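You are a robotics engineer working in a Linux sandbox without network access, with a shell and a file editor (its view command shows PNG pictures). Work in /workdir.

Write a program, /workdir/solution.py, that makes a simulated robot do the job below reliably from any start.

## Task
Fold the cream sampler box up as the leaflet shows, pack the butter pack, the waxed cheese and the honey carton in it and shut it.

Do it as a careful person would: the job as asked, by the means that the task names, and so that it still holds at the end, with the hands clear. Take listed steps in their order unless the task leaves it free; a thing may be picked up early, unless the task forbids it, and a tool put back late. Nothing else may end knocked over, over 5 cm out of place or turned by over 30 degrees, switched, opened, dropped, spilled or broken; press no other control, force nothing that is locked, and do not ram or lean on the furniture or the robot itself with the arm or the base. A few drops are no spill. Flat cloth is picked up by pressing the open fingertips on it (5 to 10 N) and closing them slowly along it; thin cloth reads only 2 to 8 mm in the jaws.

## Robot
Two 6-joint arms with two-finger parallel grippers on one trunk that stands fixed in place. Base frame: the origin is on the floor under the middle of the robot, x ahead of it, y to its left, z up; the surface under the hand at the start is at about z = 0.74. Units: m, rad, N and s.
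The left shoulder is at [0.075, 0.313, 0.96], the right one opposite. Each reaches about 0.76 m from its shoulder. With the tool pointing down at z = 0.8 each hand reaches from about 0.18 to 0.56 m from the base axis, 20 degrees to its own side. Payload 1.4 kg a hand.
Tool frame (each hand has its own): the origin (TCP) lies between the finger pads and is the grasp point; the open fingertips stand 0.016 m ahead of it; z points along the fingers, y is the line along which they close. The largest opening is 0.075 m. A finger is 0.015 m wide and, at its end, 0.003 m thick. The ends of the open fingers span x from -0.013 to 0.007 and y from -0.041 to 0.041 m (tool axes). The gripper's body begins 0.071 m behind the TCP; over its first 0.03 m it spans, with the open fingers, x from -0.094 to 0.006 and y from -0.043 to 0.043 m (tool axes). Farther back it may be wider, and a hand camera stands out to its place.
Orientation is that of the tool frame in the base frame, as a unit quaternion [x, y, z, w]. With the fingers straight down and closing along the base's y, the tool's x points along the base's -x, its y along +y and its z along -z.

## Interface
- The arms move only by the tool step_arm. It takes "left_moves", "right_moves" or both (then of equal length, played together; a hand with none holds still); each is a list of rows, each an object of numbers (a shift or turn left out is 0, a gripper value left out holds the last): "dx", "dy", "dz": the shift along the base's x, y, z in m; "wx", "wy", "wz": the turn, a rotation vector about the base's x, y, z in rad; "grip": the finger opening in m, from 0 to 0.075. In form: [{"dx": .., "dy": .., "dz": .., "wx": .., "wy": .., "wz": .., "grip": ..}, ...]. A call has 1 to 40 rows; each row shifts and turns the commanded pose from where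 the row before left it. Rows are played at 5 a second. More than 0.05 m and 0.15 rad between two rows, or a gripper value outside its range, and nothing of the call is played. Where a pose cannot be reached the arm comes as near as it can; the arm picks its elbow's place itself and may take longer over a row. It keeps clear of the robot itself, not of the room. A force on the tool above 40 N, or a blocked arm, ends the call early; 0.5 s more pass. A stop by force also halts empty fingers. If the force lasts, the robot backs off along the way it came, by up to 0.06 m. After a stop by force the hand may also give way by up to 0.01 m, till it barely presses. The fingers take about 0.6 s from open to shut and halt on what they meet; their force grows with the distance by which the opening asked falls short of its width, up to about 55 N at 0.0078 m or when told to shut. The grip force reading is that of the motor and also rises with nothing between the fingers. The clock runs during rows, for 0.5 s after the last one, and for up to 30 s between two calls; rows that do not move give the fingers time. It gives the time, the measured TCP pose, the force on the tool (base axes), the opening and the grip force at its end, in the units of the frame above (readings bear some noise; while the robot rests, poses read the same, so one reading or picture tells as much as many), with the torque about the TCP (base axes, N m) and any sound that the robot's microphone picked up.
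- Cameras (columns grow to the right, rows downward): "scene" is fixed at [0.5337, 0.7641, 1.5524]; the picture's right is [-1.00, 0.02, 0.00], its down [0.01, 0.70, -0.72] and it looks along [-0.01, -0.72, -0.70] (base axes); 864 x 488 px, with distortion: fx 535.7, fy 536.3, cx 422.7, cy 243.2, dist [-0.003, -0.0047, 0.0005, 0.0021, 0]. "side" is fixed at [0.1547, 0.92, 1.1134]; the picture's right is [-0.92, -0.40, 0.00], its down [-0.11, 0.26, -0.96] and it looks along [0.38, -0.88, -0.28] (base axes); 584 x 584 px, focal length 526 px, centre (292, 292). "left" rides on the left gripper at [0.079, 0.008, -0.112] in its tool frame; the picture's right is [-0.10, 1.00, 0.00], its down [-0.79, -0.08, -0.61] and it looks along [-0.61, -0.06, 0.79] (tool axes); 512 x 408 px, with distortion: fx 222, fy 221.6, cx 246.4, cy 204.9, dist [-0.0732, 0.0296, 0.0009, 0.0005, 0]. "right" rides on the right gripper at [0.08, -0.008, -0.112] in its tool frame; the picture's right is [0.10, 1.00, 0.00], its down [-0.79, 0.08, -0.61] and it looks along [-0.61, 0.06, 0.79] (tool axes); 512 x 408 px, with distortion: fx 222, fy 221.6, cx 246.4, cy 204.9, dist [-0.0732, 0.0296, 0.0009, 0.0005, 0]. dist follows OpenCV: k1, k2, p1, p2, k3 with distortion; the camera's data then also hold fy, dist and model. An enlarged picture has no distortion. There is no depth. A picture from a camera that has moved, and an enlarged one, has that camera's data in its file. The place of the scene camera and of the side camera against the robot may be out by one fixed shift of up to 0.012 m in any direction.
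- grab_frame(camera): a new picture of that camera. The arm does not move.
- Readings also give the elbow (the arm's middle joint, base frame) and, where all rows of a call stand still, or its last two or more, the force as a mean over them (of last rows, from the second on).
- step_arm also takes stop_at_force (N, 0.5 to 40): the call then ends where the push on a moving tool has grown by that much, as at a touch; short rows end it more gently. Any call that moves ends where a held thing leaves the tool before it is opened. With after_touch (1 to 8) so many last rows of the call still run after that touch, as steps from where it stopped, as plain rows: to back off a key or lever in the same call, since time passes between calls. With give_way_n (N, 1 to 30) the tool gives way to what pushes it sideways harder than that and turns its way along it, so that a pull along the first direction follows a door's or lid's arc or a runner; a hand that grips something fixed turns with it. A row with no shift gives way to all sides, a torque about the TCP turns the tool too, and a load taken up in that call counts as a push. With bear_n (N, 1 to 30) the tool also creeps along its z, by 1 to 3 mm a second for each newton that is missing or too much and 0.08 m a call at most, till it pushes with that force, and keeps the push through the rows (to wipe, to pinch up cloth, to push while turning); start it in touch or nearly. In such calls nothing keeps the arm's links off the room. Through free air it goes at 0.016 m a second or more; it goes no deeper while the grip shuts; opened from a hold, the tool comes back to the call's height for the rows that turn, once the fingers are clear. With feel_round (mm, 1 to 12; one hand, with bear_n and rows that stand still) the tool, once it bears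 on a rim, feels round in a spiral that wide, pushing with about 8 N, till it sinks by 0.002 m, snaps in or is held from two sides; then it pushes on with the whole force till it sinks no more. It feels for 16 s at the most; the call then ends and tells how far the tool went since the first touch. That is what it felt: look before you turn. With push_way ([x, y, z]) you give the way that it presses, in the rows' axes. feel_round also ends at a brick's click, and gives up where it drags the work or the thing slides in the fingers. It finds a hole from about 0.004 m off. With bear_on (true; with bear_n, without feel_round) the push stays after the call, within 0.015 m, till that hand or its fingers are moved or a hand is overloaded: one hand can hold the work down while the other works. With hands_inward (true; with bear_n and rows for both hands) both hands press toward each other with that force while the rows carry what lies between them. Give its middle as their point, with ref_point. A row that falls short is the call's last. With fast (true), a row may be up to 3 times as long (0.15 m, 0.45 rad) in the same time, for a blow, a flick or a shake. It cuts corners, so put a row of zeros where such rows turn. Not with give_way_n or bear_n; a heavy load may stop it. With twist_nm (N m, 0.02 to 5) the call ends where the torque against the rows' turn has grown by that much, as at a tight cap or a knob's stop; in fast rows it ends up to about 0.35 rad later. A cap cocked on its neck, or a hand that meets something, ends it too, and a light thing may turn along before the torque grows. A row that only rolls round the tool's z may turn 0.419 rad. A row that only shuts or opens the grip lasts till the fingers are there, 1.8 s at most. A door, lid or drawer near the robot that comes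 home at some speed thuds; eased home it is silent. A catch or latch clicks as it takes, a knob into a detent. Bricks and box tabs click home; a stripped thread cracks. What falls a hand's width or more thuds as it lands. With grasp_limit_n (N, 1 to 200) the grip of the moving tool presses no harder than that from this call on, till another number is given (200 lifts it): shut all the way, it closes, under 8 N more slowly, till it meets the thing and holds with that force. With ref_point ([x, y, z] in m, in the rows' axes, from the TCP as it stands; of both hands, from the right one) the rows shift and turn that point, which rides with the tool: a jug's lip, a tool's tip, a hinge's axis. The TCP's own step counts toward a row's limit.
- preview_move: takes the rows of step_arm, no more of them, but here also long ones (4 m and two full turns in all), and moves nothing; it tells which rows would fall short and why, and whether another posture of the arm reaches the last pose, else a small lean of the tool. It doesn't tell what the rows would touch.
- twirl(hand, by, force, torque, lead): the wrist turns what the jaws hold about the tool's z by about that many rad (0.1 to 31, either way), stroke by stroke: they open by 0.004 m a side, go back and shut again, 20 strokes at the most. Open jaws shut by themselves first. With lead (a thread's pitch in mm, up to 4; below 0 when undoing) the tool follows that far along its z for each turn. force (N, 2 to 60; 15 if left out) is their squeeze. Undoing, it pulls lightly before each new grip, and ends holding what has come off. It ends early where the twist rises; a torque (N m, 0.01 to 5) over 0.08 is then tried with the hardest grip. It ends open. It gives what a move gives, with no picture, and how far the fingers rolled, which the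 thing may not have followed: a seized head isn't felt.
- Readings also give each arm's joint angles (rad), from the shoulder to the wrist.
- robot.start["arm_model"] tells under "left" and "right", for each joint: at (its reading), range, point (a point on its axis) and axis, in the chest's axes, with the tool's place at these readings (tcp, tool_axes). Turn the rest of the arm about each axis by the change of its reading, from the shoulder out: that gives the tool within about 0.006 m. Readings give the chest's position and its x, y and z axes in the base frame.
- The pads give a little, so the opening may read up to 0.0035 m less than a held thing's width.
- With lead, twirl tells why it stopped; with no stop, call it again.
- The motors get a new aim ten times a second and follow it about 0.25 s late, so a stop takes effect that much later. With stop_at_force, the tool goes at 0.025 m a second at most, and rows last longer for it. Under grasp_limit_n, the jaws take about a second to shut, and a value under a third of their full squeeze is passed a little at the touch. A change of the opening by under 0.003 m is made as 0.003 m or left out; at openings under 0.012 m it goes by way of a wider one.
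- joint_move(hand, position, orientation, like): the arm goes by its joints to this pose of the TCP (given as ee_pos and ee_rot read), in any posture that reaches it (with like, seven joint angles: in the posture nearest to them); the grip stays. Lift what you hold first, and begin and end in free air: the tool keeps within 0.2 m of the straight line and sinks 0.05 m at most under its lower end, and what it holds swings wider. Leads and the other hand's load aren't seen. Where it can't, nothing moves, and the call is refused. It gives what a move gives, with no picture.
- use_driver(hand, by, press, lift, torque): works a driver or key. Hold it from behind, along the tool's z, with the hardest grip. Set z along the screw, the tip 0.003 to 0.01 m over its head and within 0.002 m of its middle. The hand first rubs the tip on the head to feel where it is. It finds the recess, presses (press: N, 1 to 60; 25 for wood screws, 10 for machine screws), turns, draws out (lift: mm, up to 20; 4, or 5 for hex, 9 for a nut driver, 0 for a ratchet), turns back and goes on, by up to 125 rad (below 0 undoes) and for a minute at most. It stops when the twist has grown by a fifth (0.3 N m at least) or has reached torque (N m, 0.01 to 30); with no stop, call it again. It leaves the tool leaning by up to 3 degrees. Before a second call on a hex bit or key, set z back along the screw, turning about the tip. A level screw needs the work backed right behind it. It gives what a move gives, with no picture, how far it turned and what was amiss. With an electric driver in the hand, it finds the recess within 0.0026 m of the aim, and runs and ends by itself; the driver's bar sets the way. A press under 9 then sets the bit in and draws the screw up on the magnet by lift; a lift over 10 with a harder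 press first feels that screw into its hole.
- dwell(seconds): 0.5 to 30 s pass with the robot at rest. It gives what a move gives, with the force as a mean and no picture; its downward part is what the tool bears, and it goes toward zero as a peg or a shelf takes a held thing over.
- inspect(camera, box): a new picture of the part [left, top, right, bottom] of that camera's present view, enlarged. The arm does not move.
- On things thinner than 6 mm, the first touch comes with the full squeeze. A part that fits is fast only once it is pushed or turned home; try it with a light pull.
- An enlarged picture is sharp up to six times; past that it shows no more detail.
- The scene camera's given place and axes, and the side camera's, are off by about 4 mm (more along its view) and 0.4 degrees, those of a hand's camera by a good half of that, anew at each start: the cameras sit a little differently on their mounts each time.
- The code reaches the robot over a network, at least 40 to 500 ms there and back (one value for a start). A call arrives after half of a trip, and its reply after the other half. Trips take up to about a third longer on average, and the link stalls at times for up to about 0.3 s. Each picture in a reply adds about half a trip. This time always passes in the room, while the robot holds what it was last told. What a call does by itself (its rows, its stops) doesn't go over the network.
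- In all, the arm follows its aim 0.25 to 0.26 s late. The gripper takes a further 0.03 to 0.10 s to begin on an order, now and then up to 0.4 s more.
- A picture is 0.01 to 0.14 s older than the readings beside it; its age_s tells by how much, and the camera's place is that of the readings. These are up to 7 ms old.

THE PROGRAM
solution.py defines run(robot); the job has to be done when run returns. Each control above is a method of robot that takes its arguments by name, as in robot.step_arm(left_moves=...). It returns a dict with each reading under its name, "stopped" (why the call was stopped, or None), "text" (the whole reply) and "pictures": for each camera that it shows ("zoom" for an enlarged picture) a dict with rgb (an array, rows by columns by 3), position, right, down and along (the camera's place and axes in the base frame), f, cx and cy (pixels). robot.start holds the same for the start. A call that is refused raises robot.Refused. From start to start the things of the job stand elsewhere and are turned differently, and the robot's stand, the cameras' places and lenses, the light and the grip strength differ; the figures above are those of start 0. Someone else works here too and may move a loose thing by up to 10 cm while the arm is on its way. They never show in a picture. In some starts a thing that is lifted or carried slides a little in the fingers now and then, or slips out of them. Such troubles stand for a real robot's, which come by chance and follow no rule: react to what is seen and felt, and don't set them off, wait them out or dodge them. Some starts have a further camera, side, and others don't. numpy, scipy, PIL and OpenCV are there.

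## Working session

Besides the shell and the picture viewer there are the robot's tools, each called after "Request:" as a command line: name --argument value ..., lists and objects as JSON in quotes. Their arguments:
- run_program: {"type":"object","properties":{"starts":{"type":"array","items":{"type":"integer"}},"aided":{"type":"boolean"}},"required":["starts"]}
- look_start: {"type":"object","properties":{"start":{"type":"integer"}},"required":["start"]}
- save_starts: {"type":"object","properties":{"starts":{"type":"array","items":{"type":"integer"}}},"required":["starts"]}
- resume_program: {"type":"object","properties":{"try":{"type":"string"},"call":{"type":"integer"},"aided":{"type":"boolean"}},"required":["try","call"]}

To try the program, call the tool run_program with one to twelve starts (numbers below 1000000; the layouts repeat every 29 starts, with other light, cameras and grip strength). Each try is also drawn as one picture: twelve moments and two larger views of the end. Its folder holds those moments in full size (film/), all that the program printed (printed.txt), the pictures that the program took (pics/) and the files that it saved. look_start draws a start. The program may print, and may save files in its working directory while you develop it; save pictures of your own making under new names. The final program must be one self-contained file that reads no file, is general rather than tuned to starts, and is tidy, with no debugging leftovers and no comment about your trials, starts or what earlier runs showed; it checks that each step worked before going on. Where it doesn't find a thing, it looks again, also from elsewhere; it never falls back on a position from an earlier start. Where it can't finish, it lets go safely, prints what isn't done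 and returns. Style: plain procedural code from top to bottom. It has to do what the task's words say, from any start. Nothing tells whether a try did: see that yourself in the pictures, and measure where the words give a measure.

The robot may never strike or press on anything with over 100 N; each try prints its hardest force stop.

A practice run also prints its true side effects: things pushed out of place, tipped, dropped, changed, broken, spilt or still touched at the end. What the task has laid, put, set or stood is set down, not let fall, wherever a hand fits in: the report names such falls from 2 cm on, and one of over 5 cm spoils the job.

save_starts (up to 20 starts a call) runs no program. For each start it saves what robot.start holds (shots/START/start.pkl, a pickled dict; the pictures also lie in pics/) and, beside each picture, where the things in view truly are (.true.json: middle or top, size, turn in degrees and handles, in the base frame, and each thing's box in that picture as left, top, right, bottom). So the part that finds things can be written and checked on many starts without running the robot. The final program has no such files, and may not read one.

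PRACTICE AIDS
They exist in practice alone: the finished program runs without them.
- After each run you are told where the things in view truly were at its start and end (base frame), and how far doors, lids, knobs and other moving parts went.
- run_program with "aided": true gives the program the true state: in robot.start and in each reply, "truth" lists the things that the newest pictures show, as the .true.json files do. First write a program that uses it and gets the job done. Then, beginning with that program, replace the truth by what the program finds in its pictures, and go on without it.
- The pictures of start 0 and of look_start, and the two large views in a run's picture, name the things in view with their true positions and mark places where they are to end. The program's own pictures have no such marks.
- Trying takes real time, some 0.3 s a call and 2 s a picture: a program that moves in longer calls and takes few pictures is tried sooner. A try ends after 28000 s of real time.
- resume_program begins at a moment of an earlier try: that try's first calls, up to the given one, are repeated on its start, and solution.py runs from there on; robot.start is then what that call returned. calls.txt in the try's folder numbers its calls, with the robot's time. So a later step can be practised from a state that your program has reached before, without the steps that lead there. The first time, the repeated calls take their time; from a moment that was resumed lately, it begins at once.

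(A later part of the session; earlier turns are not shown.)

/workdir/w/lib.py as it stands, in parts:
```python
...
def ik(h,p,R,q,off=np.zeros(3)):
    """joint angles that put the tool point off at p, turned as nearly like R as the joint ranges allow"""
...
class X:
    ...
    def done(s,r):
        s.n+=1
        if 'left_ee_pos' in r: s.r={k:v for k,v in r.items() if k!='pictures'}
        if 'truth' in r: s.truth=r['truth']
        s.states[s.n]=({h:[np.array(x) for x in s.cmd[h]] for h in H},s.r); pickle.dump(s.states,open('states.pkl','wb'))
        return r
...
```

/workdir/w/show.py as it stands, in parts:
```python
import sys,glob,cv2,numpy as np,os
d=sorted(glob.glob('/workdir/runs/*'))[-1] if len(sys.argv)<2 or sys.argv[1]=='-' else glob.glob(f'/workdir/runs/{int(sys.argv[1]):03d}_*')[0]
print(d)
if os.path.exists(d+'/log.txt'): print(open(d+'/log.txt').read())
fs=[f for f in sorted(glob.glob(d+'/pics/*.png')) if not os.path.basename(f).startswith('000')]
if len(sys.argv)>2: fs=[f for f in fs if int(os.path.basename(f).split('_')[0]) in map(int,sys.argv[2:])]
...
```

```bash
cd /workdir; for r in 019 020 024 025 026 055 056 059 065 066; do echo "#### $r"; cat runs/${r}_start0/solution.py | tail -n +3; done; for r in 019 020 024 025 026; do echo "#### $r"; cut -c1-200 runs/${r}_start0/log.txt; done
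```

```text
#### 019
def run(robot):
    x=X(robot); x.setframe(); W=x.W; B=x.B
    x.go(left=P(W(0,150,150),DOWN),right=P(W(0,-200,150),DOWN))
    side(x,'right')
    for f in (-1,1): ear(x,'right',f)
    x.go(right=P(W(0,-150,120))); unhold(x,'left'); x.go(left=P(W(0,170,100)))
    x.setframe()
    side(x,'left')
    for f in (-1,1): ear(x,'left',f)
    x.go(left=P(W(0,330,150))); unhold(x,'right'); x.go(right=P(W(0,-200,150)))
    x.st('end',[])
    x.zoom('side',W(0,0,20),.15);x.zoom('scene',W(0,0,20),.2)
#### 020
def run(robot):
    x=X(robot,(19,12)); x.setframe(); W=x.W; B=x.B
    x.go(left=P(F=[0,0,-12]))
    for f in (1,-1): ear(x,'right',f)
    x.go(right=P(W(0,-170,120),DOWN)); unhold(x,'left'); x.go(left=P(W(0,170,100)))
    x.setframe()
    side(x,'left')
    for f in (1,-1): ear(x,'left',f)
    x.go(left=P(W(0,330,150),DOWN)); unhold(x,'right'); x.go(right=P(W(0,-200,150)))
    x.st('end',[])
    x.zoom('side',W(0,0,20),.15)
#### 024
def run(robot):
    x=X(robot,(23,57)); x.setframe()
    x.go(right=P(x.W(-150,0,130),DOWN))
    front(x)
    roll(x)
#### 025
def run(robot):
    x=X(robot,(24,65)); x.setframe()
    raise_front(x)
    roll(x)
#### 026
def run(robot):
    x=X(robot,(25,78)); x.setframe()
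    lock(x)
    x.go(right=P(x.W(-200,0,150))); unhold(x,'left'); x.go(left=P(x.W(250,0,150),DOWN)); x.st('end',[]); x.zoom('side',x.W(0,0,30),.12); x.zoom('scene',x.W(0,0,30),.2)
#### 055
def run(robot):
    x=X(robot,(39,105)); x.setframe()
    x.sync('left',x.W(100,170,130),DOWN); x.sync('right',x.W(100,-170,130),DOWN)
    for h in H: pliers(x,h)
    def toB():
        x.go(left=P(np.array([.3,.35,.95]),DOWN))
        carry_box(x,'right',x.W(-25,-101.5,26),x.B@DOWN,np.array([.37,-.05,.74]),90-np.degrees(np.arctan2(x.B[1,0],x.B[0,0])))
    toB()
    set_lid(x,55)
    fold(x,'left',x.W(240,0,0),x.B@[1,0,0],.0415,x.W(170,0,0),6.5,25)
    x.go(left=P(np.array([.3,.35,.95]),DOWN))
    carry_box(x,'right',x.W(-25,-101.5,26),x.B@DOWN,np.array([.29,0,.74]),-89)
    for h in H:
        s=sg(h); fold(x,h,x.W(190,s*97.3,0),x.B@[0,s,0],.042,x.W(172,-s*35,0),6,15)
    toB(); x.st('end',[])
    close(x)
#### 056
def run(robot):
    x=X(robot,(55,168)); x.setframe()
    x.go(right=P(np.array([.35,-.3,.9]),DOWN))
    pack(x,'left','butter',0,False,0,12); pack(x,'left','waxed',60,True,-8,12)
    x.go(left=P(np.array([.35,.3,.9])))
    pack(x,'right','honey',-59,True,8,20)
    close(x)
#### 059
def run(robot):
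    x=X(robot,(55,132)); x.setframe()
    def toB():
        x.go(left=P(np.array([.3,.35,.95]),DOWN))
        carry_box(x,'right',x.W(-25,-101.5,26),x.B@DOWN,np.array([.37,-.05,.74]),90-np.degrees(np.arctan2(x.B[1,0],x.B[0,0])))
    fold(x,'left',x.W(240,0,0),x.B@[1,0,0],.0415,x.W(170,0,0),6.5,25)
    x.go(left=P(np.array([.3,.35,.95]),DOWN))
    carry_box(x,'right',x.W(-25,-101.5,26),x.B@DOWN,np.array([.29,0,.74]),-89)
    for h in H:
        s=sg(h); fold(x,h,x.W(190,s*97.3,0),x.B@[0,s,0],.042,x.W(172,-s*35,0),6,15)
    toB(); x.st('end',[])
    x.go(right=P(np.array([.35,-.3,.9]),DOWN))
    pack(x,'left','butter',0,False,0,12); pack(x,'left','waxed',60,True,-8,12)
    x.go(left=P(np.array([.35,.3,.9])))
    pack(x,'right','honey',-59,True,8,20)
    close(x); tuck(x)
#### 065
def run(robot):
    x=X(robot,(61,192)); x.setframe()
    tuck(x)
#### 066
def run(robot):
    x=X(robot,(65,205)); x.setframe()
    press(x)
#### 019
  seat -8.65702370305641 1.2402640633976114
  seat -11.645414001906204 1.5416804903282122
7 bitten: box[0. 0.] -0 R tip[  -0.9 -103.5   29.9] err[ 1.1 -3.3 -4.2] F[ -2.9 -13.2   5.6] w51 Rs=42
8 rest: box[0. 0.] -0 Rs=17
10 under: box[0. 0.] -0 R tip[  -1.3 -110.9   30. ] err[ 1.3 -1.8 -4.5] F[-1.7 -0.5 -0.5] w70 Rs=18
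  tipz 6.9549030477567
11 over: box[-0.  1.] -0 R tip[ -1.  -52.4  46. ] err[1.  9.3 4.5] F[-1.3 -3.8  2.4] w70 Rs=132
12 rest: box[-0.  1.] -0 Rs=73
14 ear 50: box[-0.  1.] -0 R tip[-100.6  -79.    21. ] err[7.4 7.4 3.4] F[-4.6 -4.   0.9] w0 Rfe=30 Rs=94
15 ear 100: box[-0.  1.] -0 R tip[-98.9 -96.7  24.7] err[43.4 31.2  1.7] F[-10.8  -7.2   4. ] w0 Rfe=29 Rs=94
16 ear 160: box[11.   1.2] 5 R tip[ -72.5 -114.4   29.7] err[ 47.1  21.6 -12.1] F[-6.4 -1.2  6.6] w0 Rfe=20 Rs=88
17 ear rest: box[11.   1.2] 5 Rfe=12 Rs=73
19 ear 50: box[11.   1.2] 5 R tip[ 99.  -84.3  20.1] err[-5.8 12.7  4.3] F[ 8.3 -3.2 -1. ] w0 Rbe=12 Rs=98
20 ear 100: box[9.  2.2] 4 R tip[ 76.  -87.9  23.6] err[-20.5  22.4   2.8] F[9.5 0.2 2.7] w0 Rbe=1 Rs=99 Rfe=12
21 ear 160: box[9.  2.2] 4 R tip[  22.  -105.6   13.1] err[ 3.5 12.8  4.5] F[2.7 1.6 0.3] w0 Rs=95 Rbe=1 Rfe=12
22 ear rest: box[9.  2.2] 4 Rs=73 Rbe=1 Rfe=11
  seat -9.293640613586824 0.1968024040450711
  seat -12.786687476474874 0.49219560770474846
31 bitten: box[-0.1 -1. ] 0 L tip[-2.9 96.1 29.2] err[ 1.9  9.6 -4.6] F[-5.5 10.3  7.5] w51 Ls=51
32 rest: box[-0.1 -1. ] 0 Ls=21
34 under: box[-0.1 -1. ] 0 L tip[  1.  107.3  29.2] err[-1.   5.4 -3.7] F[ 0.1 -0.8 -0.1] w70 Ls=22
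  tipz 6.058003636083442
35 over: box[-0.1 -1. ] 0 L tip[ 2.5 58.7 43.4] err[ -2.5 -15.6   7.1] F[0.  6.2 4.6] w70 Ls=130
36 rest: box[-0.1 -1. ] 0 Ls=71
38 ear 50: box[-0.1 -1. ] 0 L tip[-103.9   83.1   19.1] err[ 10.6 -11.5   5.3] F[ 0.7  4.9 -2.1] w0 Lfe=26 Rs=73 Rfe=11 Ls=95 Rbe=1
39 ear 100: box[-0.1 -1. ] 0 L tip[-73.   93.6  21.9] err[ 17.4 -28.    4.5] F[-4.1  6.8  1.1] w0 Lfe=26 Rs=73 Ls=97 Rfe=11 Rbe=1 fw=-2 wt=1
40 ear 160: box[-0.1 -1. ] 0 L tip[-28.4 101.9  20.5] err[ 3.  -9.  -2.9] F[-0.9 -0.3  1.3] w0 Ls=97 Rs=73 Lfe=9 Rfe=11 Rbe=1
41 ear rest: box[-1.1 -1.9] 1 Rs=73 Lfe=9 Rfe=11 Ls=71 Rbe=1
43 ear 50: box[-1.1 -1.9] 0 L tip[92.  71.4 21.7] err[1.2 0.1 2.7] F[-3.4  1.3  0. ] w0 Lbe=57 Rs=73 Ls=73 Rfe=11 Rbe=1
44 ear 100: box[-1.1 -1.9] 0 L tip[52.8 65.7 23.5] err[ 2.7 -0.2  2.9] F[ 3.6 -0.8 -0.5] w0 Lbe=123 Rs=73 Ls=67 Rfe=11 Rbe=1 Lfe=9
45 ear 160: box[-1.1 -1.9] 0 L tip[22.5 92.3 15.8] err[2.9 0.5 1.8] F[ 0.8 -2.3 -0.1] w0 Lbe=172 Ls=59 Rs=73 Rfe=11 Rbe=1 Lfe=9
46 ear rest: box[-1.1 -1.9] 0 Rs=73 Lbe=93 Rfe=11 Rbe=1 Ls=59 Lfe=9
49 end: box[-1.1 -1.9] 0 Rs=73 Rbe=1 Rfe=11 Ls=59 Lfe=9 Lbe=92
#### 020
15 pinched: box[ 0. -1.] -0 R tip[  91.8 -104.5   28.3] err[-0.8 -5.7 -0.2] F[ 0.8  0.6 -1. ] w2 Rs=78
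16 ear 60: box[ 0. -1.] -0 R tip[ 77.5 -77.4  34.3] err[-0.5 -4.9 -2. ] F[-1.4 -1.3  2. ] w2 Rbe=59 Rs=79
17 ear 150: box[ 2. -2.] 1 R tip[ 41.3 -89.   32.9] err[-2.5 -3.4 -2.4] F[-0.7 -0.5 -0.3] w2 Rbe=149 Rs=79
18 ear rest: box[ 2. -2.] 1 Rbe=79 Rs=73
20 pinched: box[ 4.1 -3.9] 2 R tip[-81.2 -96.4  33.5] err[ -9.8 -13.8  -5.4] F[ 0.6  1.5 -1.7] w2 Rfe=29 Rs=77 Rbe=79
21 ear 60: box[ 4.1 -3.9] 2 R tip[-71.8 -82.6  34.7] err[-5.2  0.3 -2.4] F[-0.7 -1.3  0.2] w2 Rfe=61 Rs=79 Rbe=79
22 ear 150: box[ 0.1 -5. ] -0 R tip[-41.1 -92.5  31.6] err[ 2.3  0.1 -1.1] F[-0.3 -0.4 -1.3] w2 Rfe=148 Rs=78 Rbe=79
23 ear rest: box[ 0.1 -5. ] -0 Rfe=79 Rs=73 Rbe=79
  seat -9.691492478100812 0.36917101009936726
  seat -12.99926273392947 0.8548493732177809
32 bitten: box[0. 0.] -0 L tip[-1.7 94.9 29.5] err[ 2.  10.6 -4.6] F[-4.4 10.3  6.3] w51 Ls=51
33 rest: box[0. 0.] -0 Ls=22
35 under: box[0. 0.] -0 L tip[ -0.1 107.1  29.3] err[ 0.1  5.5 -3.8] F[-1.8  1.   0.3] w69 Ls=22
  tipz 6.107958347712605
36 over: box[0. 0.] -0 L tip[ 2.1 54.3 46.2] err[ -2.1 -11.2   4.3] F[-0.1  4.6  3.6] w70 Ls=134
37 rest: box[0. 0.] -0 Ls=74
39 pinched: box[0. 0.] -0 L tip[ 92.2 102.4  32.8] err[-1.2  7.8 -4.7] F[ 0.  -0.3  2.3] w2 Lbe=2 Rs=79 Rbe=64 Rfe=79 Ls=79
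40 ear 60: box[0. 0.] -1 L tip[77.1 77.2 37.2] err[-0.1  5.1 -4.9] F[ 4.8 -1.8 -0.2] w2 Lbe=60 Rs=79 Rbe=64 Rfe=79 Ls=79
  UNREACH left 0.012 [40.4 90.2 30.9] [ 0.4  0.6  1.9  0.6  1.4 -2.1]
  UNREACH left 0.034 [38.8 92.4 30.5] [ 0.4  0.6  1.9  0.6  1.4 -2.1]
  UNREACH left 0.034 [38.8 92.4 30.5] [ 0.4  0.6  1.9  0.6  1.4 -2.1]
  UNREACH left 0.034 [38.8 92.4 30.5] [ 0.4  0.6  1.9  0.6  1.4 -2.1]
  UNREACH left 0.034 [38.8 92.4 30.5] [ 0.4  0.6  1.9  0.6  1.4 -2.1]
  UNREACH left 0.034 [38.8 92.4 30.5] [ 0.4  0.6  1.9  0.6  1.4 -2.1]
  * left hand out of reach, approached as far as the arm can row 15 (row 15: joint 6 at its end (1 is at the shoulder); short by 0.002 m and 0.052 rad)
41 ear 150: box[5.9 3.1] -4 L tip[53.2 86.7 38.1] err[-14.4   5.7  -7.5] F[-1.  -1.7  1.4] w2 Lbe=139 Rs=79 Ls=80 Rbe=62 Rfe=79 Lfe=-1
  UNREACH left 0.034 [38.8 92.4 30.5] [ 0.4  0.6  1.9  0.6  1.4 -2.1]
  UNREACH left 0.009 [40.6 89.9 31. ] [ 0.4  0.6  1.9  0.6  1.4 -2.1]
42 ear rest: box[5.9 3.1] -4 Rs=80 Lbe=72 Rbe=62 Rfe=79 Ls=73 Lfe=-1
  UNREACH left 0.024 [-91.  122.3  97. ] [ 0.5 -0.   2.4  0.7  1.4 -2.1]
  UNREACH left 0.022 [-91.  119.3  79.8] [ 0.5  0.   2.4  0.6  1.4 -2.1]
  UNREACH left 0.019 [-91.  116.3  62.6] [ 0.5  0.1  2.5  0.5  1.4 -2.1]
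  UNREACH left 0.017 [-91.  113.2  45.3] [ 0.5  0.1  2.5  0.5  1.4 -2.1]
  UNREACH left 0.015 [-91.  110.2  28.1] [ 0.5  0.2  2.5  0.4  1.4 -2.1]
  UNREACH left 0.015 [-91.  110.2  28.1] [ 0.5  0.2  2.5  0.4  1.4 -2.1]
  UNREACH left 0.015 [-91.  110.2  28.1] [ 0.5  0.2  2.5  0.4  1.4 -2.1]
  UNREACH left 0.015 [-91.  110.2  28.1] [ 0.5  0.2  2.5  0.4  1.4 -2.1]
44 pinched: box[6.9 4.1] -5 L tip[-84.7  89.4  36.4] err[-6.3 20.8 -8.3] F[-1.7 -3.7  2.8] w2 Lfe=36 Rs=79 Rbe=62 Rfe=79 Ls=79 Lbe=72
  UNREACH left 0.007 [-90.   99.1  29.3] [ 0.6  0.2  2.5  0.4  1.4 -2.1]
45 ear 60: box[7.9 4.1] -5 L tip[-69.6  70.7  36.2] err[-7.4 11.6 -3.9] F[-0.4  1.2  0.2] w2 Lfe=68 Rs=79 Rbe=61 Rfe=79 Ls=82 Lbe=72
46 ear 150: box[2.9 5.1] -2 L tip[-23.1  86.7  32.2] err[-15.7   5.7  -1.7] F[ 1.   0.1 -0.8] w2 Lfe=156 Ls=82 Rs=77 Rfe=79 Rbe=60 Lbe=72
47 ear rest: box[2.9 5.1] -2 Rs=77 Lfe=84 Rfe=79 Rbe=60 Ls=75 Lbe=72
50 end: box[2.9 5.1] -2 Rs=73 Rbe=62 Rfe=79 Ls=75 Lfe=84 Lbe=72
#### 024
  UNREACH right 0.091 [ -36.5 -103.4  117.1] [ 0.5  1.1  0.6  1.5  1.5 -0.9]
  seat -0.3824414026465206 -0.5479533169827633
  seat -2.4533343682278854 -0.4022684640971885
64 bitten: box[-2.9 -4.1] 0 R tip[-92.5  -2.9  44. ] err[-41.3   3.2  -2.8] F[-3.   0.   3.8] w50 iw=15 fw=4 wt=72
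65 rest: box[-2.9 -4.1] 0 iw=4 wt=34 fw=1
66 under: box[-2.9 -4.1] 0 R tip[-161.2    1.7    2.9] err[ 1.7 -1.7  2.1] F[-0.7 -1.8 -1.2] w0 iw=4 wt=34 fw=1 Lbe=72 Ls=75 Rbe=58 Lfe=83 Rs=78 Rfe=79
67 up: box[-2.9 -4.1] 0 R tip[-106.9    0.9   84.6] err[-9.5 -0.9 -6.1] F[ 0.  -0.4 -0.5] w0 iw=3 Lbe=72 wt=34 Ls=75 Rbe=58 Lfe=83 Rfe=79 Rs=78
68 up: box[-2.9 -4.1] 0 R tip[-61.3   3.8  96.4] err[-9.2 -3.8 -3.4] F[-0.6 -1.6 -0.5] w0 Lbe=72 Ls=75 Lfe=83 Rbe=58 iw=3 wt=34 Rfe=79 Rs=78
70 roll: box[-2.9 -4.1] 0 R tip[-39.1   6.3  84.6] err[-8.5 -6.3  6.2] F[-0.6  0.9  0.2] w0 Lbe=72 Lfe=83 Ls=75 Rbe=58 Rfe=79 wt=34 Rs=78 iw=3
72 roll: box[-2.9 -4.1] 0 R tip[-29.4   4.4  62.4] err[-1.4 -4.4 13.7] F[ 0.9 -0.4  0.5] w0 Lfe=83 Lbe=72 Ls=75 Rfe=79 Rbe=58 wt=34 Rs=78 iw=3
74 roll: box[-2.9 -4.1] 0 R tip[-32.    6.7  38.1] err[ 8.5 -6.7 16.9] F[-4.   4.6 -0.1] w0 Lfe=83 Lbe=72 Rfe=79 Ls=75 wt=34 Rbe=58 iw=3 Rs=78
#### 025
67 pinched: box[0. 0.] 0 R tip[-137.6    1.1   20.1] err[-1.7 -1.1  1.2] F[1.7 1.2 0.4] w2 iw=5 wt=36 fw=3 Ls=75 Rfe=79 Lfe=83 Rs=78
68 up: box[0. 0.] 0 R tip[-124.9    0.1   41.8] err[ 0.8 -0.1 11.6] F[ 0.1 -2.3 -5.1] w2 iw=5 wt=40 fw=20 Ls=75 Rfe=79 Lfe=83 Rs=77
69 up: box[0. 0.] 0 R tip[-100.1   -0.5   66.4] err[5.1 0.5 9. ] F[-2.6  1.9 -4.9] w2 iw=4 wt=34 fw=48 Lfe=83 Rfe=79 Ls=75 Rs=77
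70 up: box[0. 0.] 0 R tip[-68.6  -0.2  77.2] err[9.9 0.2 4.2] F[-4.4  2.9 -2.4] w2 iw=2 wt=32 fw=74 Lfe=84 Rfe=85 Ls=74 Rs=77
72 rest: box[0. 0.] 0 R tip[-114.5    2.1  112.1] err[ 0.9 -2.1  3.9] F[ 1.   0.8 -1.4] w30 iw=3 wt=32 Ls=74 fw=35 Lfe=84 Rs=78 Rfe=79
74 roll: box[0. 0.] 0 R tip[-39.5   1.8  83.4] err[-2.3 -1.8  2.9] F[-2.1  1.6  1.1] w0 iw=8 wt=53 fw=79 Ls=74 Lfe=88 Rfe=86 Rs=78
76 roll: box[0. 0.] 0 R tip[-21.2   1.3  64. ] err[-5.3 -1.3 -4.5] F[-0.4  0.3  7. ] w0 iw=15 wt=64 fw=89 Lfe=109 Ls=80 Rfe=104 Rs=82
78 open: box[0. 0.] 0 R tip[-48.8   0.   58.2] err[-7.7 -0.   1.3] F[ 2.3 -1.4  5.3] w60 iw=17 wt=66 fw=92 Lfe=113 Rfe=109 Ls=84 Rs=84
79 down: box[0. 0.] 0 R tip[-44.4   0.3  46.9] err[-16.1  -0.3 -14.4] F[1.4 0.8 7.2] w46 iw=18 wt=80 fw=90 Lfe=110 Rfe=105 Ls=90 Rs=89
81 down: box[0. 0.] 0 R tip[-58.7   0.   34.8] err[-10.8  -0.  -16.3] F[2.4 0.1 6.4] w17 wt=98 fw=90 iw=56 Lfe=91 Rfe=91 Ls=90 Rs=90
83 shut: box[0. 0.] 0 R tip[-58.    1.1  34.6] err[ -4.5  -1.1 -17.1] F[-2.3  3.1  7.1] w14 wt=97 fw=89 iw=63 Lfe=90 Rfe=90 Ls=90 Rs=90
nger_force: 52.5
right_joint angles: [0.394, 0.691, 0.0, 1.674, 0.761, 1.538, 0.414]
right_elbow: [0.2341, -0.228, 1.1641]
right joints allow a turn about the tool's z of: [1.571, -2.618]
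chest position: [-0.0004, 0.0001, 0.9601]
chest axes: [[1.0, 0.0, 0.0004], [0.0, 1.0, 0.0], [-0.0004, 0.0, 1.0]]
84 rest: box[0. 0.] 0 R tip[-66.8   2.7 120.1] err[ 0.3 -2.7  1.4] F[-0.5  1.8 -2.5] w30 iw=31 wt=53 Ls=75 fw=50 Lfe=84 Rs=84 Rfe=82
#### 026
79 down: box[0. 0.] 0 R tip[-44.5   0.9  41.5] err[-6.5 -0.9 -2.6] F[ 0.8  0.3 11.7] w50 wt=67 iw=38 fw=91 Lfe=110 Rfe=106 Ls=91 Rs=89
80 down: box[0. 0.] 0 R tip[-50.7   1.9  10.3] err[-3.6 -1.9 13.9] F[-0.1  3.7  4.4] w32 iw=54 fw=90 wt=97 Lfe=91 Rfe=90 Ls=90 Rs=90
81 down: box[0. 0.] 0 R tip[-55.7   2.2  11. ] err[-3.2 -2.2  7.8] F[ 0.5 -1.7  3.7] w20 iw=83 fw=89 wt=83 Lfe=90 Rfe=90 Ls=89 Rs=89
82 shut: box[0. 0.] 0 R tip[-61.1   1.9  11.3] err[-1.4 -1.9  6.2] F[ 2.5 -3.2  1.7] w8 fw=90 iw=110 wt=70 Lfe=90 Rfe=90 Ls=88 Rs=88
0.2229, 1.1539]
right joints allow a turn about the tool's z of: [1.571, -2.618]
chest position: [-0.0003, 0.0002, 0.9601]
chest axes: [[1.0, 0.0, 0.0002], [0.0, 1.0, -0.0001], [-0.0002, 0.0001, 1.0]]
84 rest: box[0. 0.] 0 R tip[-65.1   1.7 116.5] err[-1.4 -1.7  5. ] F[-0.8  2.3 -1.6] w30 wt=70 iw=109 fw=90 Ls=88 Lfe=90 Rs=88 Rfe=90
88 end: box[0. 0.] 0 wt=48 iw=59 fw=50 Lfe=84 Rfe=82 Rbe=62
```

View /workdir/start0/pics/000_scene.png

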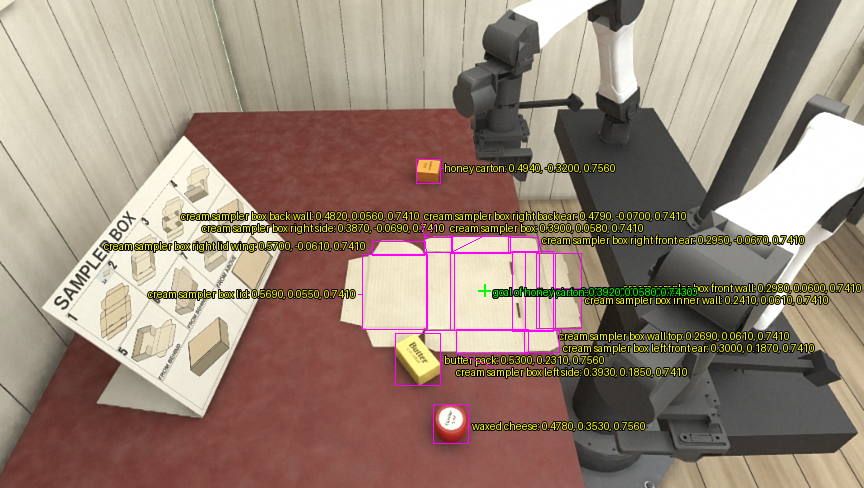

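```bash
cd /workdir; cat > v/an4.py <<'E'
import sys,pickle,json,glob; sys.path.insert(0,'/workdir/w')
from lib import *
np.set_printoptions(precision=2,suppress=True,linewidth=200)
for s in (0,1,3,8,13):
    d=pickle.load(open(f'/workdir/runs/067_start{s}/data.pkl','rb')); 
    for h in H:
        E=[];prev=None;Dq=[];Pe=[]
        for c,pic,r,t,cmd in d['D']:
            if c!=h: continue
            p=np.array(r[h+'_ee_pos']);R=Rot.from_quat(r[h+'_ee_rot']).as_matrix()
            q,e=ik(h,p,R,cmd[6]); 
            if prev is not None: E.append(cmd[6]-q); Dq.append(cmd[6]-prev); Pe.append(cmd[0]-p)
            prev=cmd[6]
        E=np.array(E);Dq=np.array(Dq); out=[]
        for j in range(6):
            k=abs(Dq[:,j])>.06; A=np.c_[np.sign(Dq[k,j]),np.ones(k.sum())]; x=np.linalg.lstsq(A,E[k,j],rcond=None)[0]; out.append((*x*1000,np.std(E[k,j]-A@x)*1000))
        out=np.array(out); print(s,h[0],'fric',out[:,0].round(1),'bias',out[:,1].round(1),'res',out[:,2].round(1),'pos rms',(np.sqrt((np.array(Pe)**2).mean(0))*1000).round(1))
S=set()
for s in range(20):
    t=json.load(open(glob.glob(f'/workdir/shots/{s}/pics/*scene.true.json')[0]))['things']
    S|={(x['name'],tuple(x.get('size',[]))) for x in t if 'size' in x}
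print(S)
d=pickle.load(open('/workdir/shots/0/start.pkl','rb')); print([k for k in d]); print(d['arm_model']['left']); print({k:v for k,v in d['pictures']['left'].items() if k!='rgb'})
d=pickle.load(open(f'/workdir/runs/067_start8/data.pkl','rb'))
ims=[cv2.resize(x[1]['rgb'],(320,255))[...,::-1] for x in d['D'] if x[0]=='left']
cv2.imwrite('/workdir/w/a.png',np.vstack([np.hstack(ims[i:i+5]) for i in (0,5,10)]))
E
python v/an4.py
```

```text
0 l fric [2.  2.6 3.  3.4 3.2 3.9] bias [ 1.4  6.8 -5.7  0.8  0.1  0.5] res [1.8 5.7 5.6 6.  2.3 3.5] pos rms [1.4 1.2 1.9]
0 r fric [2.  5.9 6.  2.7 3.2 4.7] bias [ 0.6  3.8 -3.6 -0.4 -1.2  1.7] res [2.3 3.8 5.4 3.9 3.4 2.3] pos rms [1.1 1.6 1.5]
1 l fric [2.7 4.7 2.8 1.7 3.9 3.1] bias [-0.2  3.1 -4.1  1.4 -0.7 -1.7] res [2.2 5.1 6.9 4.6 3.6 2.1] pos rms [1.3 1.  1.3]
1 r fric [1.7 3.8 2.9 4.1 4.2 4.4] bias [ 1.8  3.5 -5.   4.4 -0.4  0.7] res [2.1 4.5 3.3 3.2 3.  2.5] pos rms [0.5 1.2 1.1]
3 l fric [1.9 5.6 6.6 4.4 3.7 3.6] bias [-0.1  4.  -5.1  1.8  1.   1.2] res [2.2 5.3 8.1 6.5 2.7 2.7] pos rms [1.2 1.  1.4]
3 r fric [1.6 3.5 3.2 3.7 3.3 1.7] bias [ 0.9  3.8 -5.8  4.1 -1.3  0.8] res [2.5 6.2 5.8 5.9 1.9 3.1] pos rms [0.8 1.  1.3]
8 l fric [-0.5  4.   1.3  3.6  3.2  3. ] bias [-0.6  7.3 -5.7  1.  -2.2  0.1] res [2.9 4.3 6.7 5.4 1.8 2.8] pos rms [1.4 1.3 2. ]
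8 r fric [1.4 2.4 3.5 3.8 3.1 5.3] bias [ 0.9  3.9 -6.1  3.8  0.2  0.5] res [2.7 4.3 4.1 3.3 1.9 3.4] pos rms [0.9 1.1 1.3]
13 l fric [-0.2  3.4  5.7  4.2  4.4  3.6] bias [ 0.7  3.5 -4.6  0.3 -1.8  0.7] res [1.6 5.8 4.  6.  1.6 2.5] pos rms [0.9 0.9 1.2]
13 r fric [2.  4.  4.  2.7 2.5 3.5] bias [-0.3  1.6 -3.1  3.3 -2.4 -1.2] res [2.6 4.9 3.8 5.  2.5 3.6] pos rms [0.8 0.9 1.1]
{('waxed cheese', (0.056, 0.053, 0.032)), ('cream sampler box', (0.203, 0.133, 0.003)), ('honey carton', (0.054, 0.054, 0.032)), ('butter pack', (0.08, 0.046, 0.032)), ('cream sampler box inside', (0.176, 0.096))}
['stopped', 'text', 'time', 'left_ee_pos', 'left_ee_rot', 'left_contact_force', 'left_wrist_torque', 'left_width', 'left_finger_force', 'left_joint angles', 'left_elbow', 'right_ee_pos', 'right_ee_rot', 'right_contact_force', 'right_wrist_torque', 'right_width', 'right_finger_force', 'right_joint angles', 'right_elbow', 'chest position', 'chest axes', 'pictures', 'arm_model']
{'at': [-0.72082, 0.06667, 0.0, 1.63276, 1.43082, 1.58214, -0.7203], 'range': [[-2.58309, 3.01942], [-1.53589, 2.05949], [0.0, 0.0], [0.03491, 3.05433], [-1.53589, 1.53589], [0.03491, 3.10669], [-2.05949, 2.05949]], 'point': [[0.06, 0.3, -0.0409], [0.075, 0.3132, 0.0], [0.075, 0.3132, 0.0], [0.0883, 0.3248, 0.2634], [0.2766, 0.4902, 0.2915], [0.3069, 0.5169, 0.218], [0.2772, 0.4913, 0.1822]], 'axis': [[0.0, 0.0, -1.0], [-0.6599, 0.7513, 0.0], [0.0, 0.0, 0.0], [-0.6599, 0.7513, 0.0], [-0.6599, 0.7513, 0.0], [0.7513, 0.6599, 0.0113], [-0.0011, -0.0159, 0.9999]], 'slides': [False, False, False, False, False, False, False], 'tcp': [0.2334, 0.4934, 0.0512], 'tool_axes': [[-1.0, -0.0006, -0.0011], [-0.0006, 0.9999, 0.0159], [0.0011, 0.0159, -0.9999]]}
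{'position': array([0.15, 0.5 , 1.12]), 'right': array([0.1 , 1.  , 0.02]), 'down': array([ 0.79, -0.09,  0.61]), 'along': array([ 0.61, -0.05, -0.79]), 'f': 222.0, 'cx': 246.4, 'cy': 204.9, 'fy': 221.6, 'dist': array([-0.07,  0.03,  0.  ,  0.  ,  0.  ]), 'model': 'radial', 'age_s': 0.024}
```

View /workdir/w/a.png

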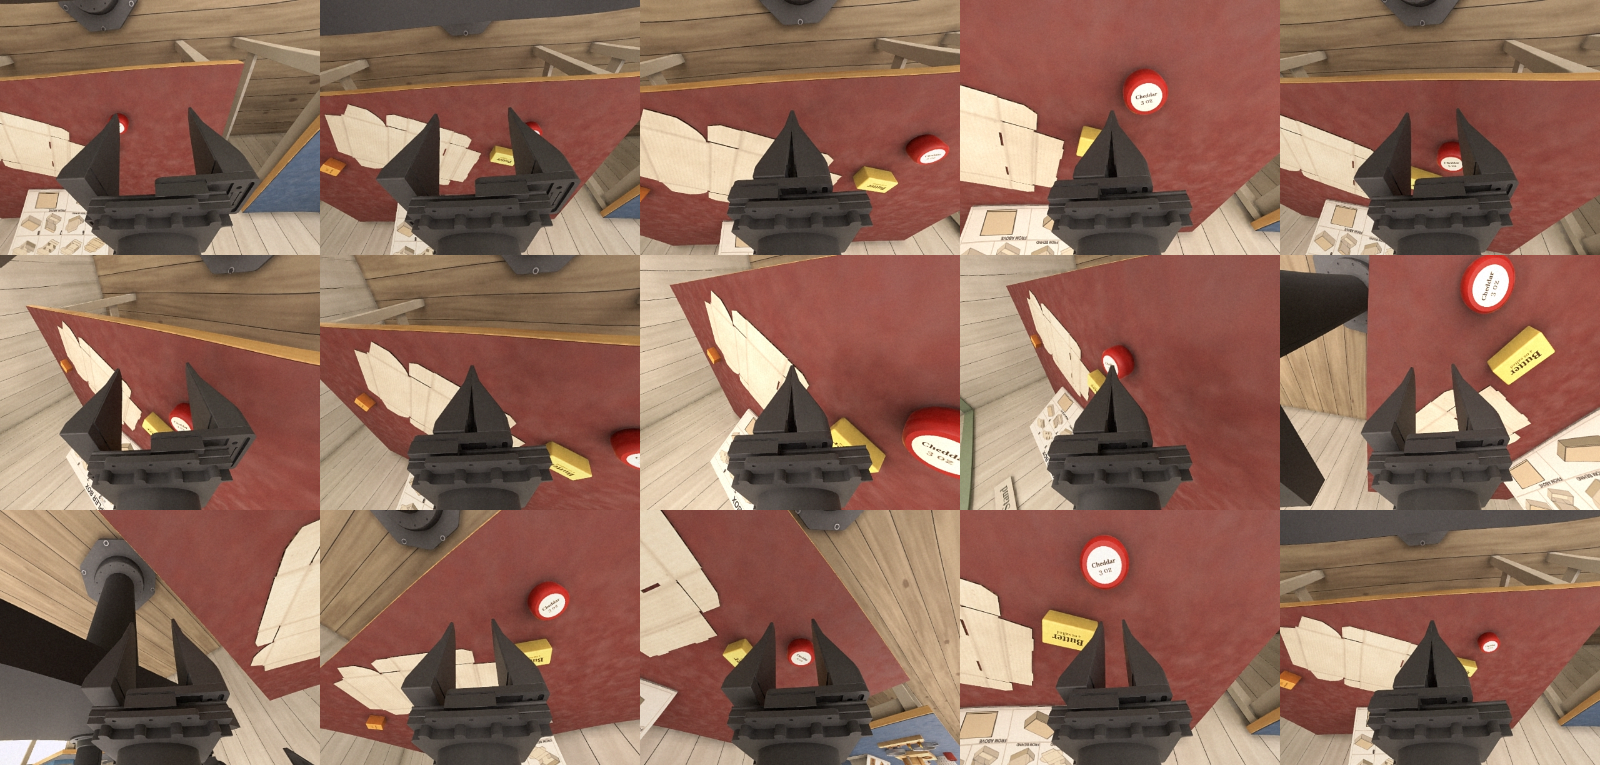

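```bash
mkdir -p /workdir/v/parts; cd /workdir/v; cat > parts/1_arm.py <<'E'
"""Fold the cream sampler box, pack the butter, the cheese and the honey in it, and shut it.

Lengths are in mm, forces in N and turns in degrees (joints in rad). The room frame has the axes of the base,
with heights counted from the table top. The box frame lies in the middle of the box's floor, with U toward the
lid and V to the left of that. The arms are soft, so a push is made by aiming past the place that is touched.
"""
from types import SimpleNamespace as Record

import cv2
import numpy as np
from scipy.optimize import least_squares
from scipy.spatial.transform import Rotation

HANDS = ('left', 'right')
OTHER = {'left': 'right', 'right': 'left'}
SIGN = {'left': 1, 'right': -1}
U, V, UP = np.eye(3)
ZERO = np.zeros(3)
TABLE = np.array([0, 0, 740.0])
DOWN = np.diag([-1.0, 1.0, -1.0])
TIP = np.array([-3.0, 0.0, 16.0])

JOINTS = [0, 1, 3, 4, 5, 6]
STIFFNESS = np.array([80, 76, 67, 9.2, 9.2, 10]) * 1e3
FLEX = np.array([0, 0.6, 2.4, 8, 8.5, 0]) * 1e-6
# How an arm differs from its readings: joint offsets, flex, shift and tilt of its mount, and of its camera.
IDEAL = np.zeros(24)
USUAL = np.r_[np.zeros(6), np.ones(6), np.zeros(12)]
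SPREAD = np.r_[[0.02] * 3, [0.05] * 3, [0.4] * 6, 12, 5, 6, 0.01, 0.02, 0.005, [1.5] * 3, [0.003] * 3]

S = Record()


class Trouble(Exception):
    """A step did not go as planned."""


# ---------------------------------------------------------------- turns and frames

def rotation(vector):
    return Rotation.from_rotvec(vector).as_matrix()


def rotation_vector(matrix):
    return Rotation.from_matrix(matrix).as_rotvec()


def yaw(angle):
    return rotation(UP * np.radians(angle))


def wrap(angle, period=360):
    return (angle + period / 2) % period - period / 2


def swing(first, second, angle):
    """The direction that lies `angle` from the first direction toward the second."""
    return first * np.cos(np.radians(angle)) + second * np.sin(np.radians(angle))


def lean(toward, angle, turn):
    """The tool's turn with its upper end leant toward a level direction."""
    return rotation(np.cross(UP, toward) * np.radians(angle)) @ turn


def to_room(point):
    return np.r_[S.box[:2], 0] + yaw(S.box[2]) @ point


def to_box(point):
    return yaw(-S.box[2]) @ (point - np.r_[S.box[:2], 0])


def across(direction):
    """Fingers down and closing along a direction of the box, with the camera on the robot's side."""
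    closing = direction * np.sign((yaw(S.box[2]) @ direction)[1])
    return np.c_[np.cross(UP, closing), closing, -UP]


# ---------------------------------------------------------------- the arms

def read_arm_model(hand):
    model = S.robot.start['arm_model'][hand]
    chest = np.array(S.robot.start['chest position']) * 1000 - TABLE
    return Record(points=np.array(model['point'])[JOINTS] * 1000 + chest, axes=np.array(model['axis'])[JOINTS],
                  angles=np.array(model['at'])[JOINTS], limits=np.array(model['range'])[JOINTS].T,
                  tcp=np.array(model['tcp']) * 1000 + chest,
                  turn=Rotation.from_matrix(np.array(model['tool_axes']).T).as_matrix())


def links(hand, angles):
    """Joint points, joint axes, tool point and tool turn of the ideal arm."""
    arm = S.arm[hand]
    turn, shift, points, axes = np.eye(3), ZERO, [], []
    for point, axis, step in zip(arm.points, arm.axes, rotation(arm.axes * (angles - arm.angles)[:, None])):
        points.append(turn @ point + shift)
        axes.append(turn @ axis)
        shift, turn = shift + turn @ (point - step @ point), turn @ step
    return np.array(points), np.array(axes), turn @ arm.tcp + shift, turn @ arm.turn


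def tool_pose(hand, angles, errors, offset=ZERO):
    """Place of a point of the tool, the tool's turn and the Jacobian, for motor angles and the arm's errors."""
    points, axes, tcp, turn = links(hand, angles)
    masses = np.array([points[1] + points[2], points[2] + points[3], points[5] + tcp]) / 2
    weights = np.array([[10, 10, 12], [10, 10, 12], [0, 10, 12], [0, 0, 12], [0, 0, 12], [0, 0, 0]])
    load = np.sum(axes * np.cross(weights @ masses - weights.sum(1)[:, None] * points, -UP), 1)
    points, axes, tcp, turn = links(hand, angles + errors[:6] + errors[6:12] * FLEX * load)
    point, tilt = tcp + turn @ offset, rotation(errors[15:18])
    jacobian = np.vstack([np.cross(axes, point - points).T, axes.T])
    return points[0] + errors[12:15] + tilt @ (point - points[0]), tilt @ turn, jacobian


def solve_arm(hand, point, turn, angles, errors, offset=ZERO):
    """Motor angles that put the tool's point in place, turned as nearly as they can; and the turn they miss."""
    low, high = S.arm[hand].limits + [[0.05], [-0.05]]
    low[2] = 0.6
    scale = np.array([1, 1, 1, 30, 30, 30])
    angles = np.clip(angles, low, high)
    for _ in range(40):
        now, now_turn, jacobian = tool_pose(hand, angles, errors, offset)
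        miss = np.r_[point - now, rotation_vector(turn @ now_turn.T)]
        free = np.ones(6, bool)
        for _ in range(3):
            rows = jacobian * scale[:, None] * free
            change = np.linalg.solve(rows.T @ rows + 2 * np.eye(6), rows.T @ (miss * scale))
            stuck = ((angles <= low) & (change < 0)) | ((angles >= high) & (change > 0))
            if not stuck.any():
                break
            free &= ~stuck
        angles = np.clip(angles + change / max(1, abs(change).max() / 0.2), low, high)
        if abs(change).max() < 1e-4:
            break
    return angles, np.degrees(np.linalg.norm(miss[3:])) + np.linalg.norm(miss[:3])


def out_of_reach(hand, point, turn):
    """By about how many degrees the hand would miss a pose of its fingertips."""
    return solve_arm(hand, point, turn, np.array([0, 0.5, 1.4, 1.2, 1.57, 0]), S.errors[hand], TIP)[1]


def call(control, **arguments):
    S.reading = getattr(S.robot, control)(**arguments)
    S.heard += str(S.reading.get('heard') or '')
    return S.reading


def read_pose(hand):
    return (np.array(S.reading[hand + '_ee_pos']) * 1000 - TABLE,
            Rotation.from_quat(S.reading[hand + '_ee_rot']).as_matrix())


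def motor_angles(hand):
    return solve_arm(hand, *read_pose(hand), np.array(S.reading[hand + '_joint angles'])[JOINTS], IDEAL)[0]


def width(hand):
    return S.reading[hand + '_width'] * 1000


def finger_offset(jaw, grip):
    return TIP + V * jaw * grip / 2


def fingertip(hand):
    """Where the fingertip that is being guided truly is, in the box frame."""
    aim = S.aim[hand]
    offset, angles = finger_offset(aim.jaw, aim.grip), motor_angles(hand)
    jacobian = tool_pose(hand, angles, S.errors[hand], offset)[2]
    return to_box(tool_pose(hand, angles - FLEX * (aim.push @ jacobian[:3]), S.errors[hand], offset)[0])


# ---------------------------------------------------------------- moving

def way(point=None, turn=None, grip=None, push=None, finger=ZERO):
    """A way point of the fingertips in the room; with `finger`, of the one fingertip that lies on that side."""
    return Record(point=point, turn=turn, grip=grip, push=push, finger=finger)


def at(point=None, turn=None, grip=None, push=None, finger=ZERO):
    """A way point given in the box frame."""
    axes = yaw(S.box[2])
    return way(None if point is None else to_room(point), None if turn is None else axes @ turn, grip,
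               None if push is None else axes @ push, axes @ finger)


WAIT = [way()]


def aim_at_motors(hand, angles, grip):
    """Take up that the hand is now told to be at these motor angles."""
    tcp, turn, _ = tool_pose(hand, angles, S.errors[hand])
    S.aim[hand] = Record(tcp=tcp, turn=turn, grip=grip, push=ZERO, jaw=0, angles=angles,
                         sent=tool_pose(hand, angles, IDEAL)[:2])


def leg(aim, goal):
    """Start and end of the stretch from an aim to a way point; what the way point leaves out stays."""
    turn = aim.turn if goal.turn is None else goal.turn
    jaw = aim.jaw if goal.point is None else np.sign(round(turn[:, 1] @ goal.finger, 3))
    start = aim.tcp + aim.turn @ finger_offset(jaw, aim.grip)
    return Record(aim=aim, jaw=jaw, start=start, shift=ZERO if goal.point is None else goal.point - start,
                  spin=rotation_vector(turn @ aim.turn.T), grip=0 if goal.grip is None else goal.grip - aim.grip,
                  push=ZERO if goal.push is None else goal.push - aim.push)


def aim_along(hand, stretch, part, angles):
    """The aim at a part of a stretch, with the pose that must be sent to be there and to push as wanted."""
    point, turn = stretch.start + part * stretch.shift, rotation(part * stretch.spin) @ stretch.aim.turn
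    grip, push = stretch.aim.grip + part * stretch.grip, stretch.aim.push + part * stretch.push
    offset = finger_offset(stretch.jaw, grip)
    angles, _ = solve_arm(hand, point, turn, angles, S.errors[hand], offset)
    reached, _, jacobian = tool_pose(hand, angles, S.errors[hand], offset)
    if np.linalg.norm(reached - point) > 5:
        raise Trouble(f'the {hand} hand cannot reach there')
    wound = np.clip(angles + push @ jacobian[:3] / STIFFNESS, *(S.arm[hand].limits + [[0.03], [-0.03]]))
    return Record(tcp=point - turn @ offset, turn=turn, grip=grip, push=push, jaw=stretch.jaw, angles=angles,
                  sent=links(hand, wound)[2:])


def play(rows, options):
    """Send rows (for each hand: shift, turn and the aim they lead to) to the robot."""
    keys = ('dx', 'dy', 'dz', 'wx', 'wy', 'wz', 'grip')
    moves = {hand + '_moves': [dict(zip(keys, map(float, (*shift / 1000, *spin, np.clip(aim.grip, 0, 75) / 1000))))
                               for shift, spin, aim in rows[hand]] for hand in rows}
    reply = call('step_arm', **moves, **options)
    short = [key for key in reply if 'reach' in key]
    if reply['stopped'] or short:
        for hand in HANDS:
            aim_at_motors(hand, motor_angles(hand), width(hand))
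        raise Trouble(reply['stopped'] or short[0])
    for hand in rows:
        S.aim[hand] = rows[hand][-1][2]


def move(hand, path, other=(), step=30, ramp=3, **options):
    """Lead a hand through way points, and the other hand in time with it; at most `step` and `ramp` a row."""
    paths = {hand: list(path), OTHER[hand]: list(other)} if other else {hand: list(path)}
    aims = {name: S.aim[name] for name in paths}
    rows = {name: [] for name in paths}
    for index in range(max(map(len, paths.values()))):
        stretches = {name: leg(aims[name], (paths[name][index:] + WAIT)[0]) for name in paths}
        count = int(np.ceil(max(max(np.linalg.norm(s.shift) / step, np.linalg.norm(s.spin) / 0.13,
                                    np.linalg.norm(s.push) / ramp, 1) for s in stretches.values())))
        for row in range(1, count + 1):
            new = {name: aim_along(name, stretches[name], row / count, aims[name].angles) for name in paths}
            steps = {name: (new[name].sent[0] - aims[name].sent[0],
                            rotation_vector(new[name].sent[1] @ aims[name].sent[1].T)) for name in paths}
            pieces = 1 + int(max(max(np.linalg.norm(shift) / 48, np.linalg.norm(spin) / 0.148)
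                                 for shift, spin in steps.values()))
            for name, (shift, spin) in steps.items():
                rows[name] += [(shift / pieces, spin / pieces, new[name])] * pieces
            aims = new
    for first in range(0, len(rows[hand]), 40):
        play({name: rows[name][first:first + 40] for name in rows}, options)


def travel(hand, goal, height=None):
    """Go to a way point through free air: up, over the box, and down."""
    aim = S.aim[hand]
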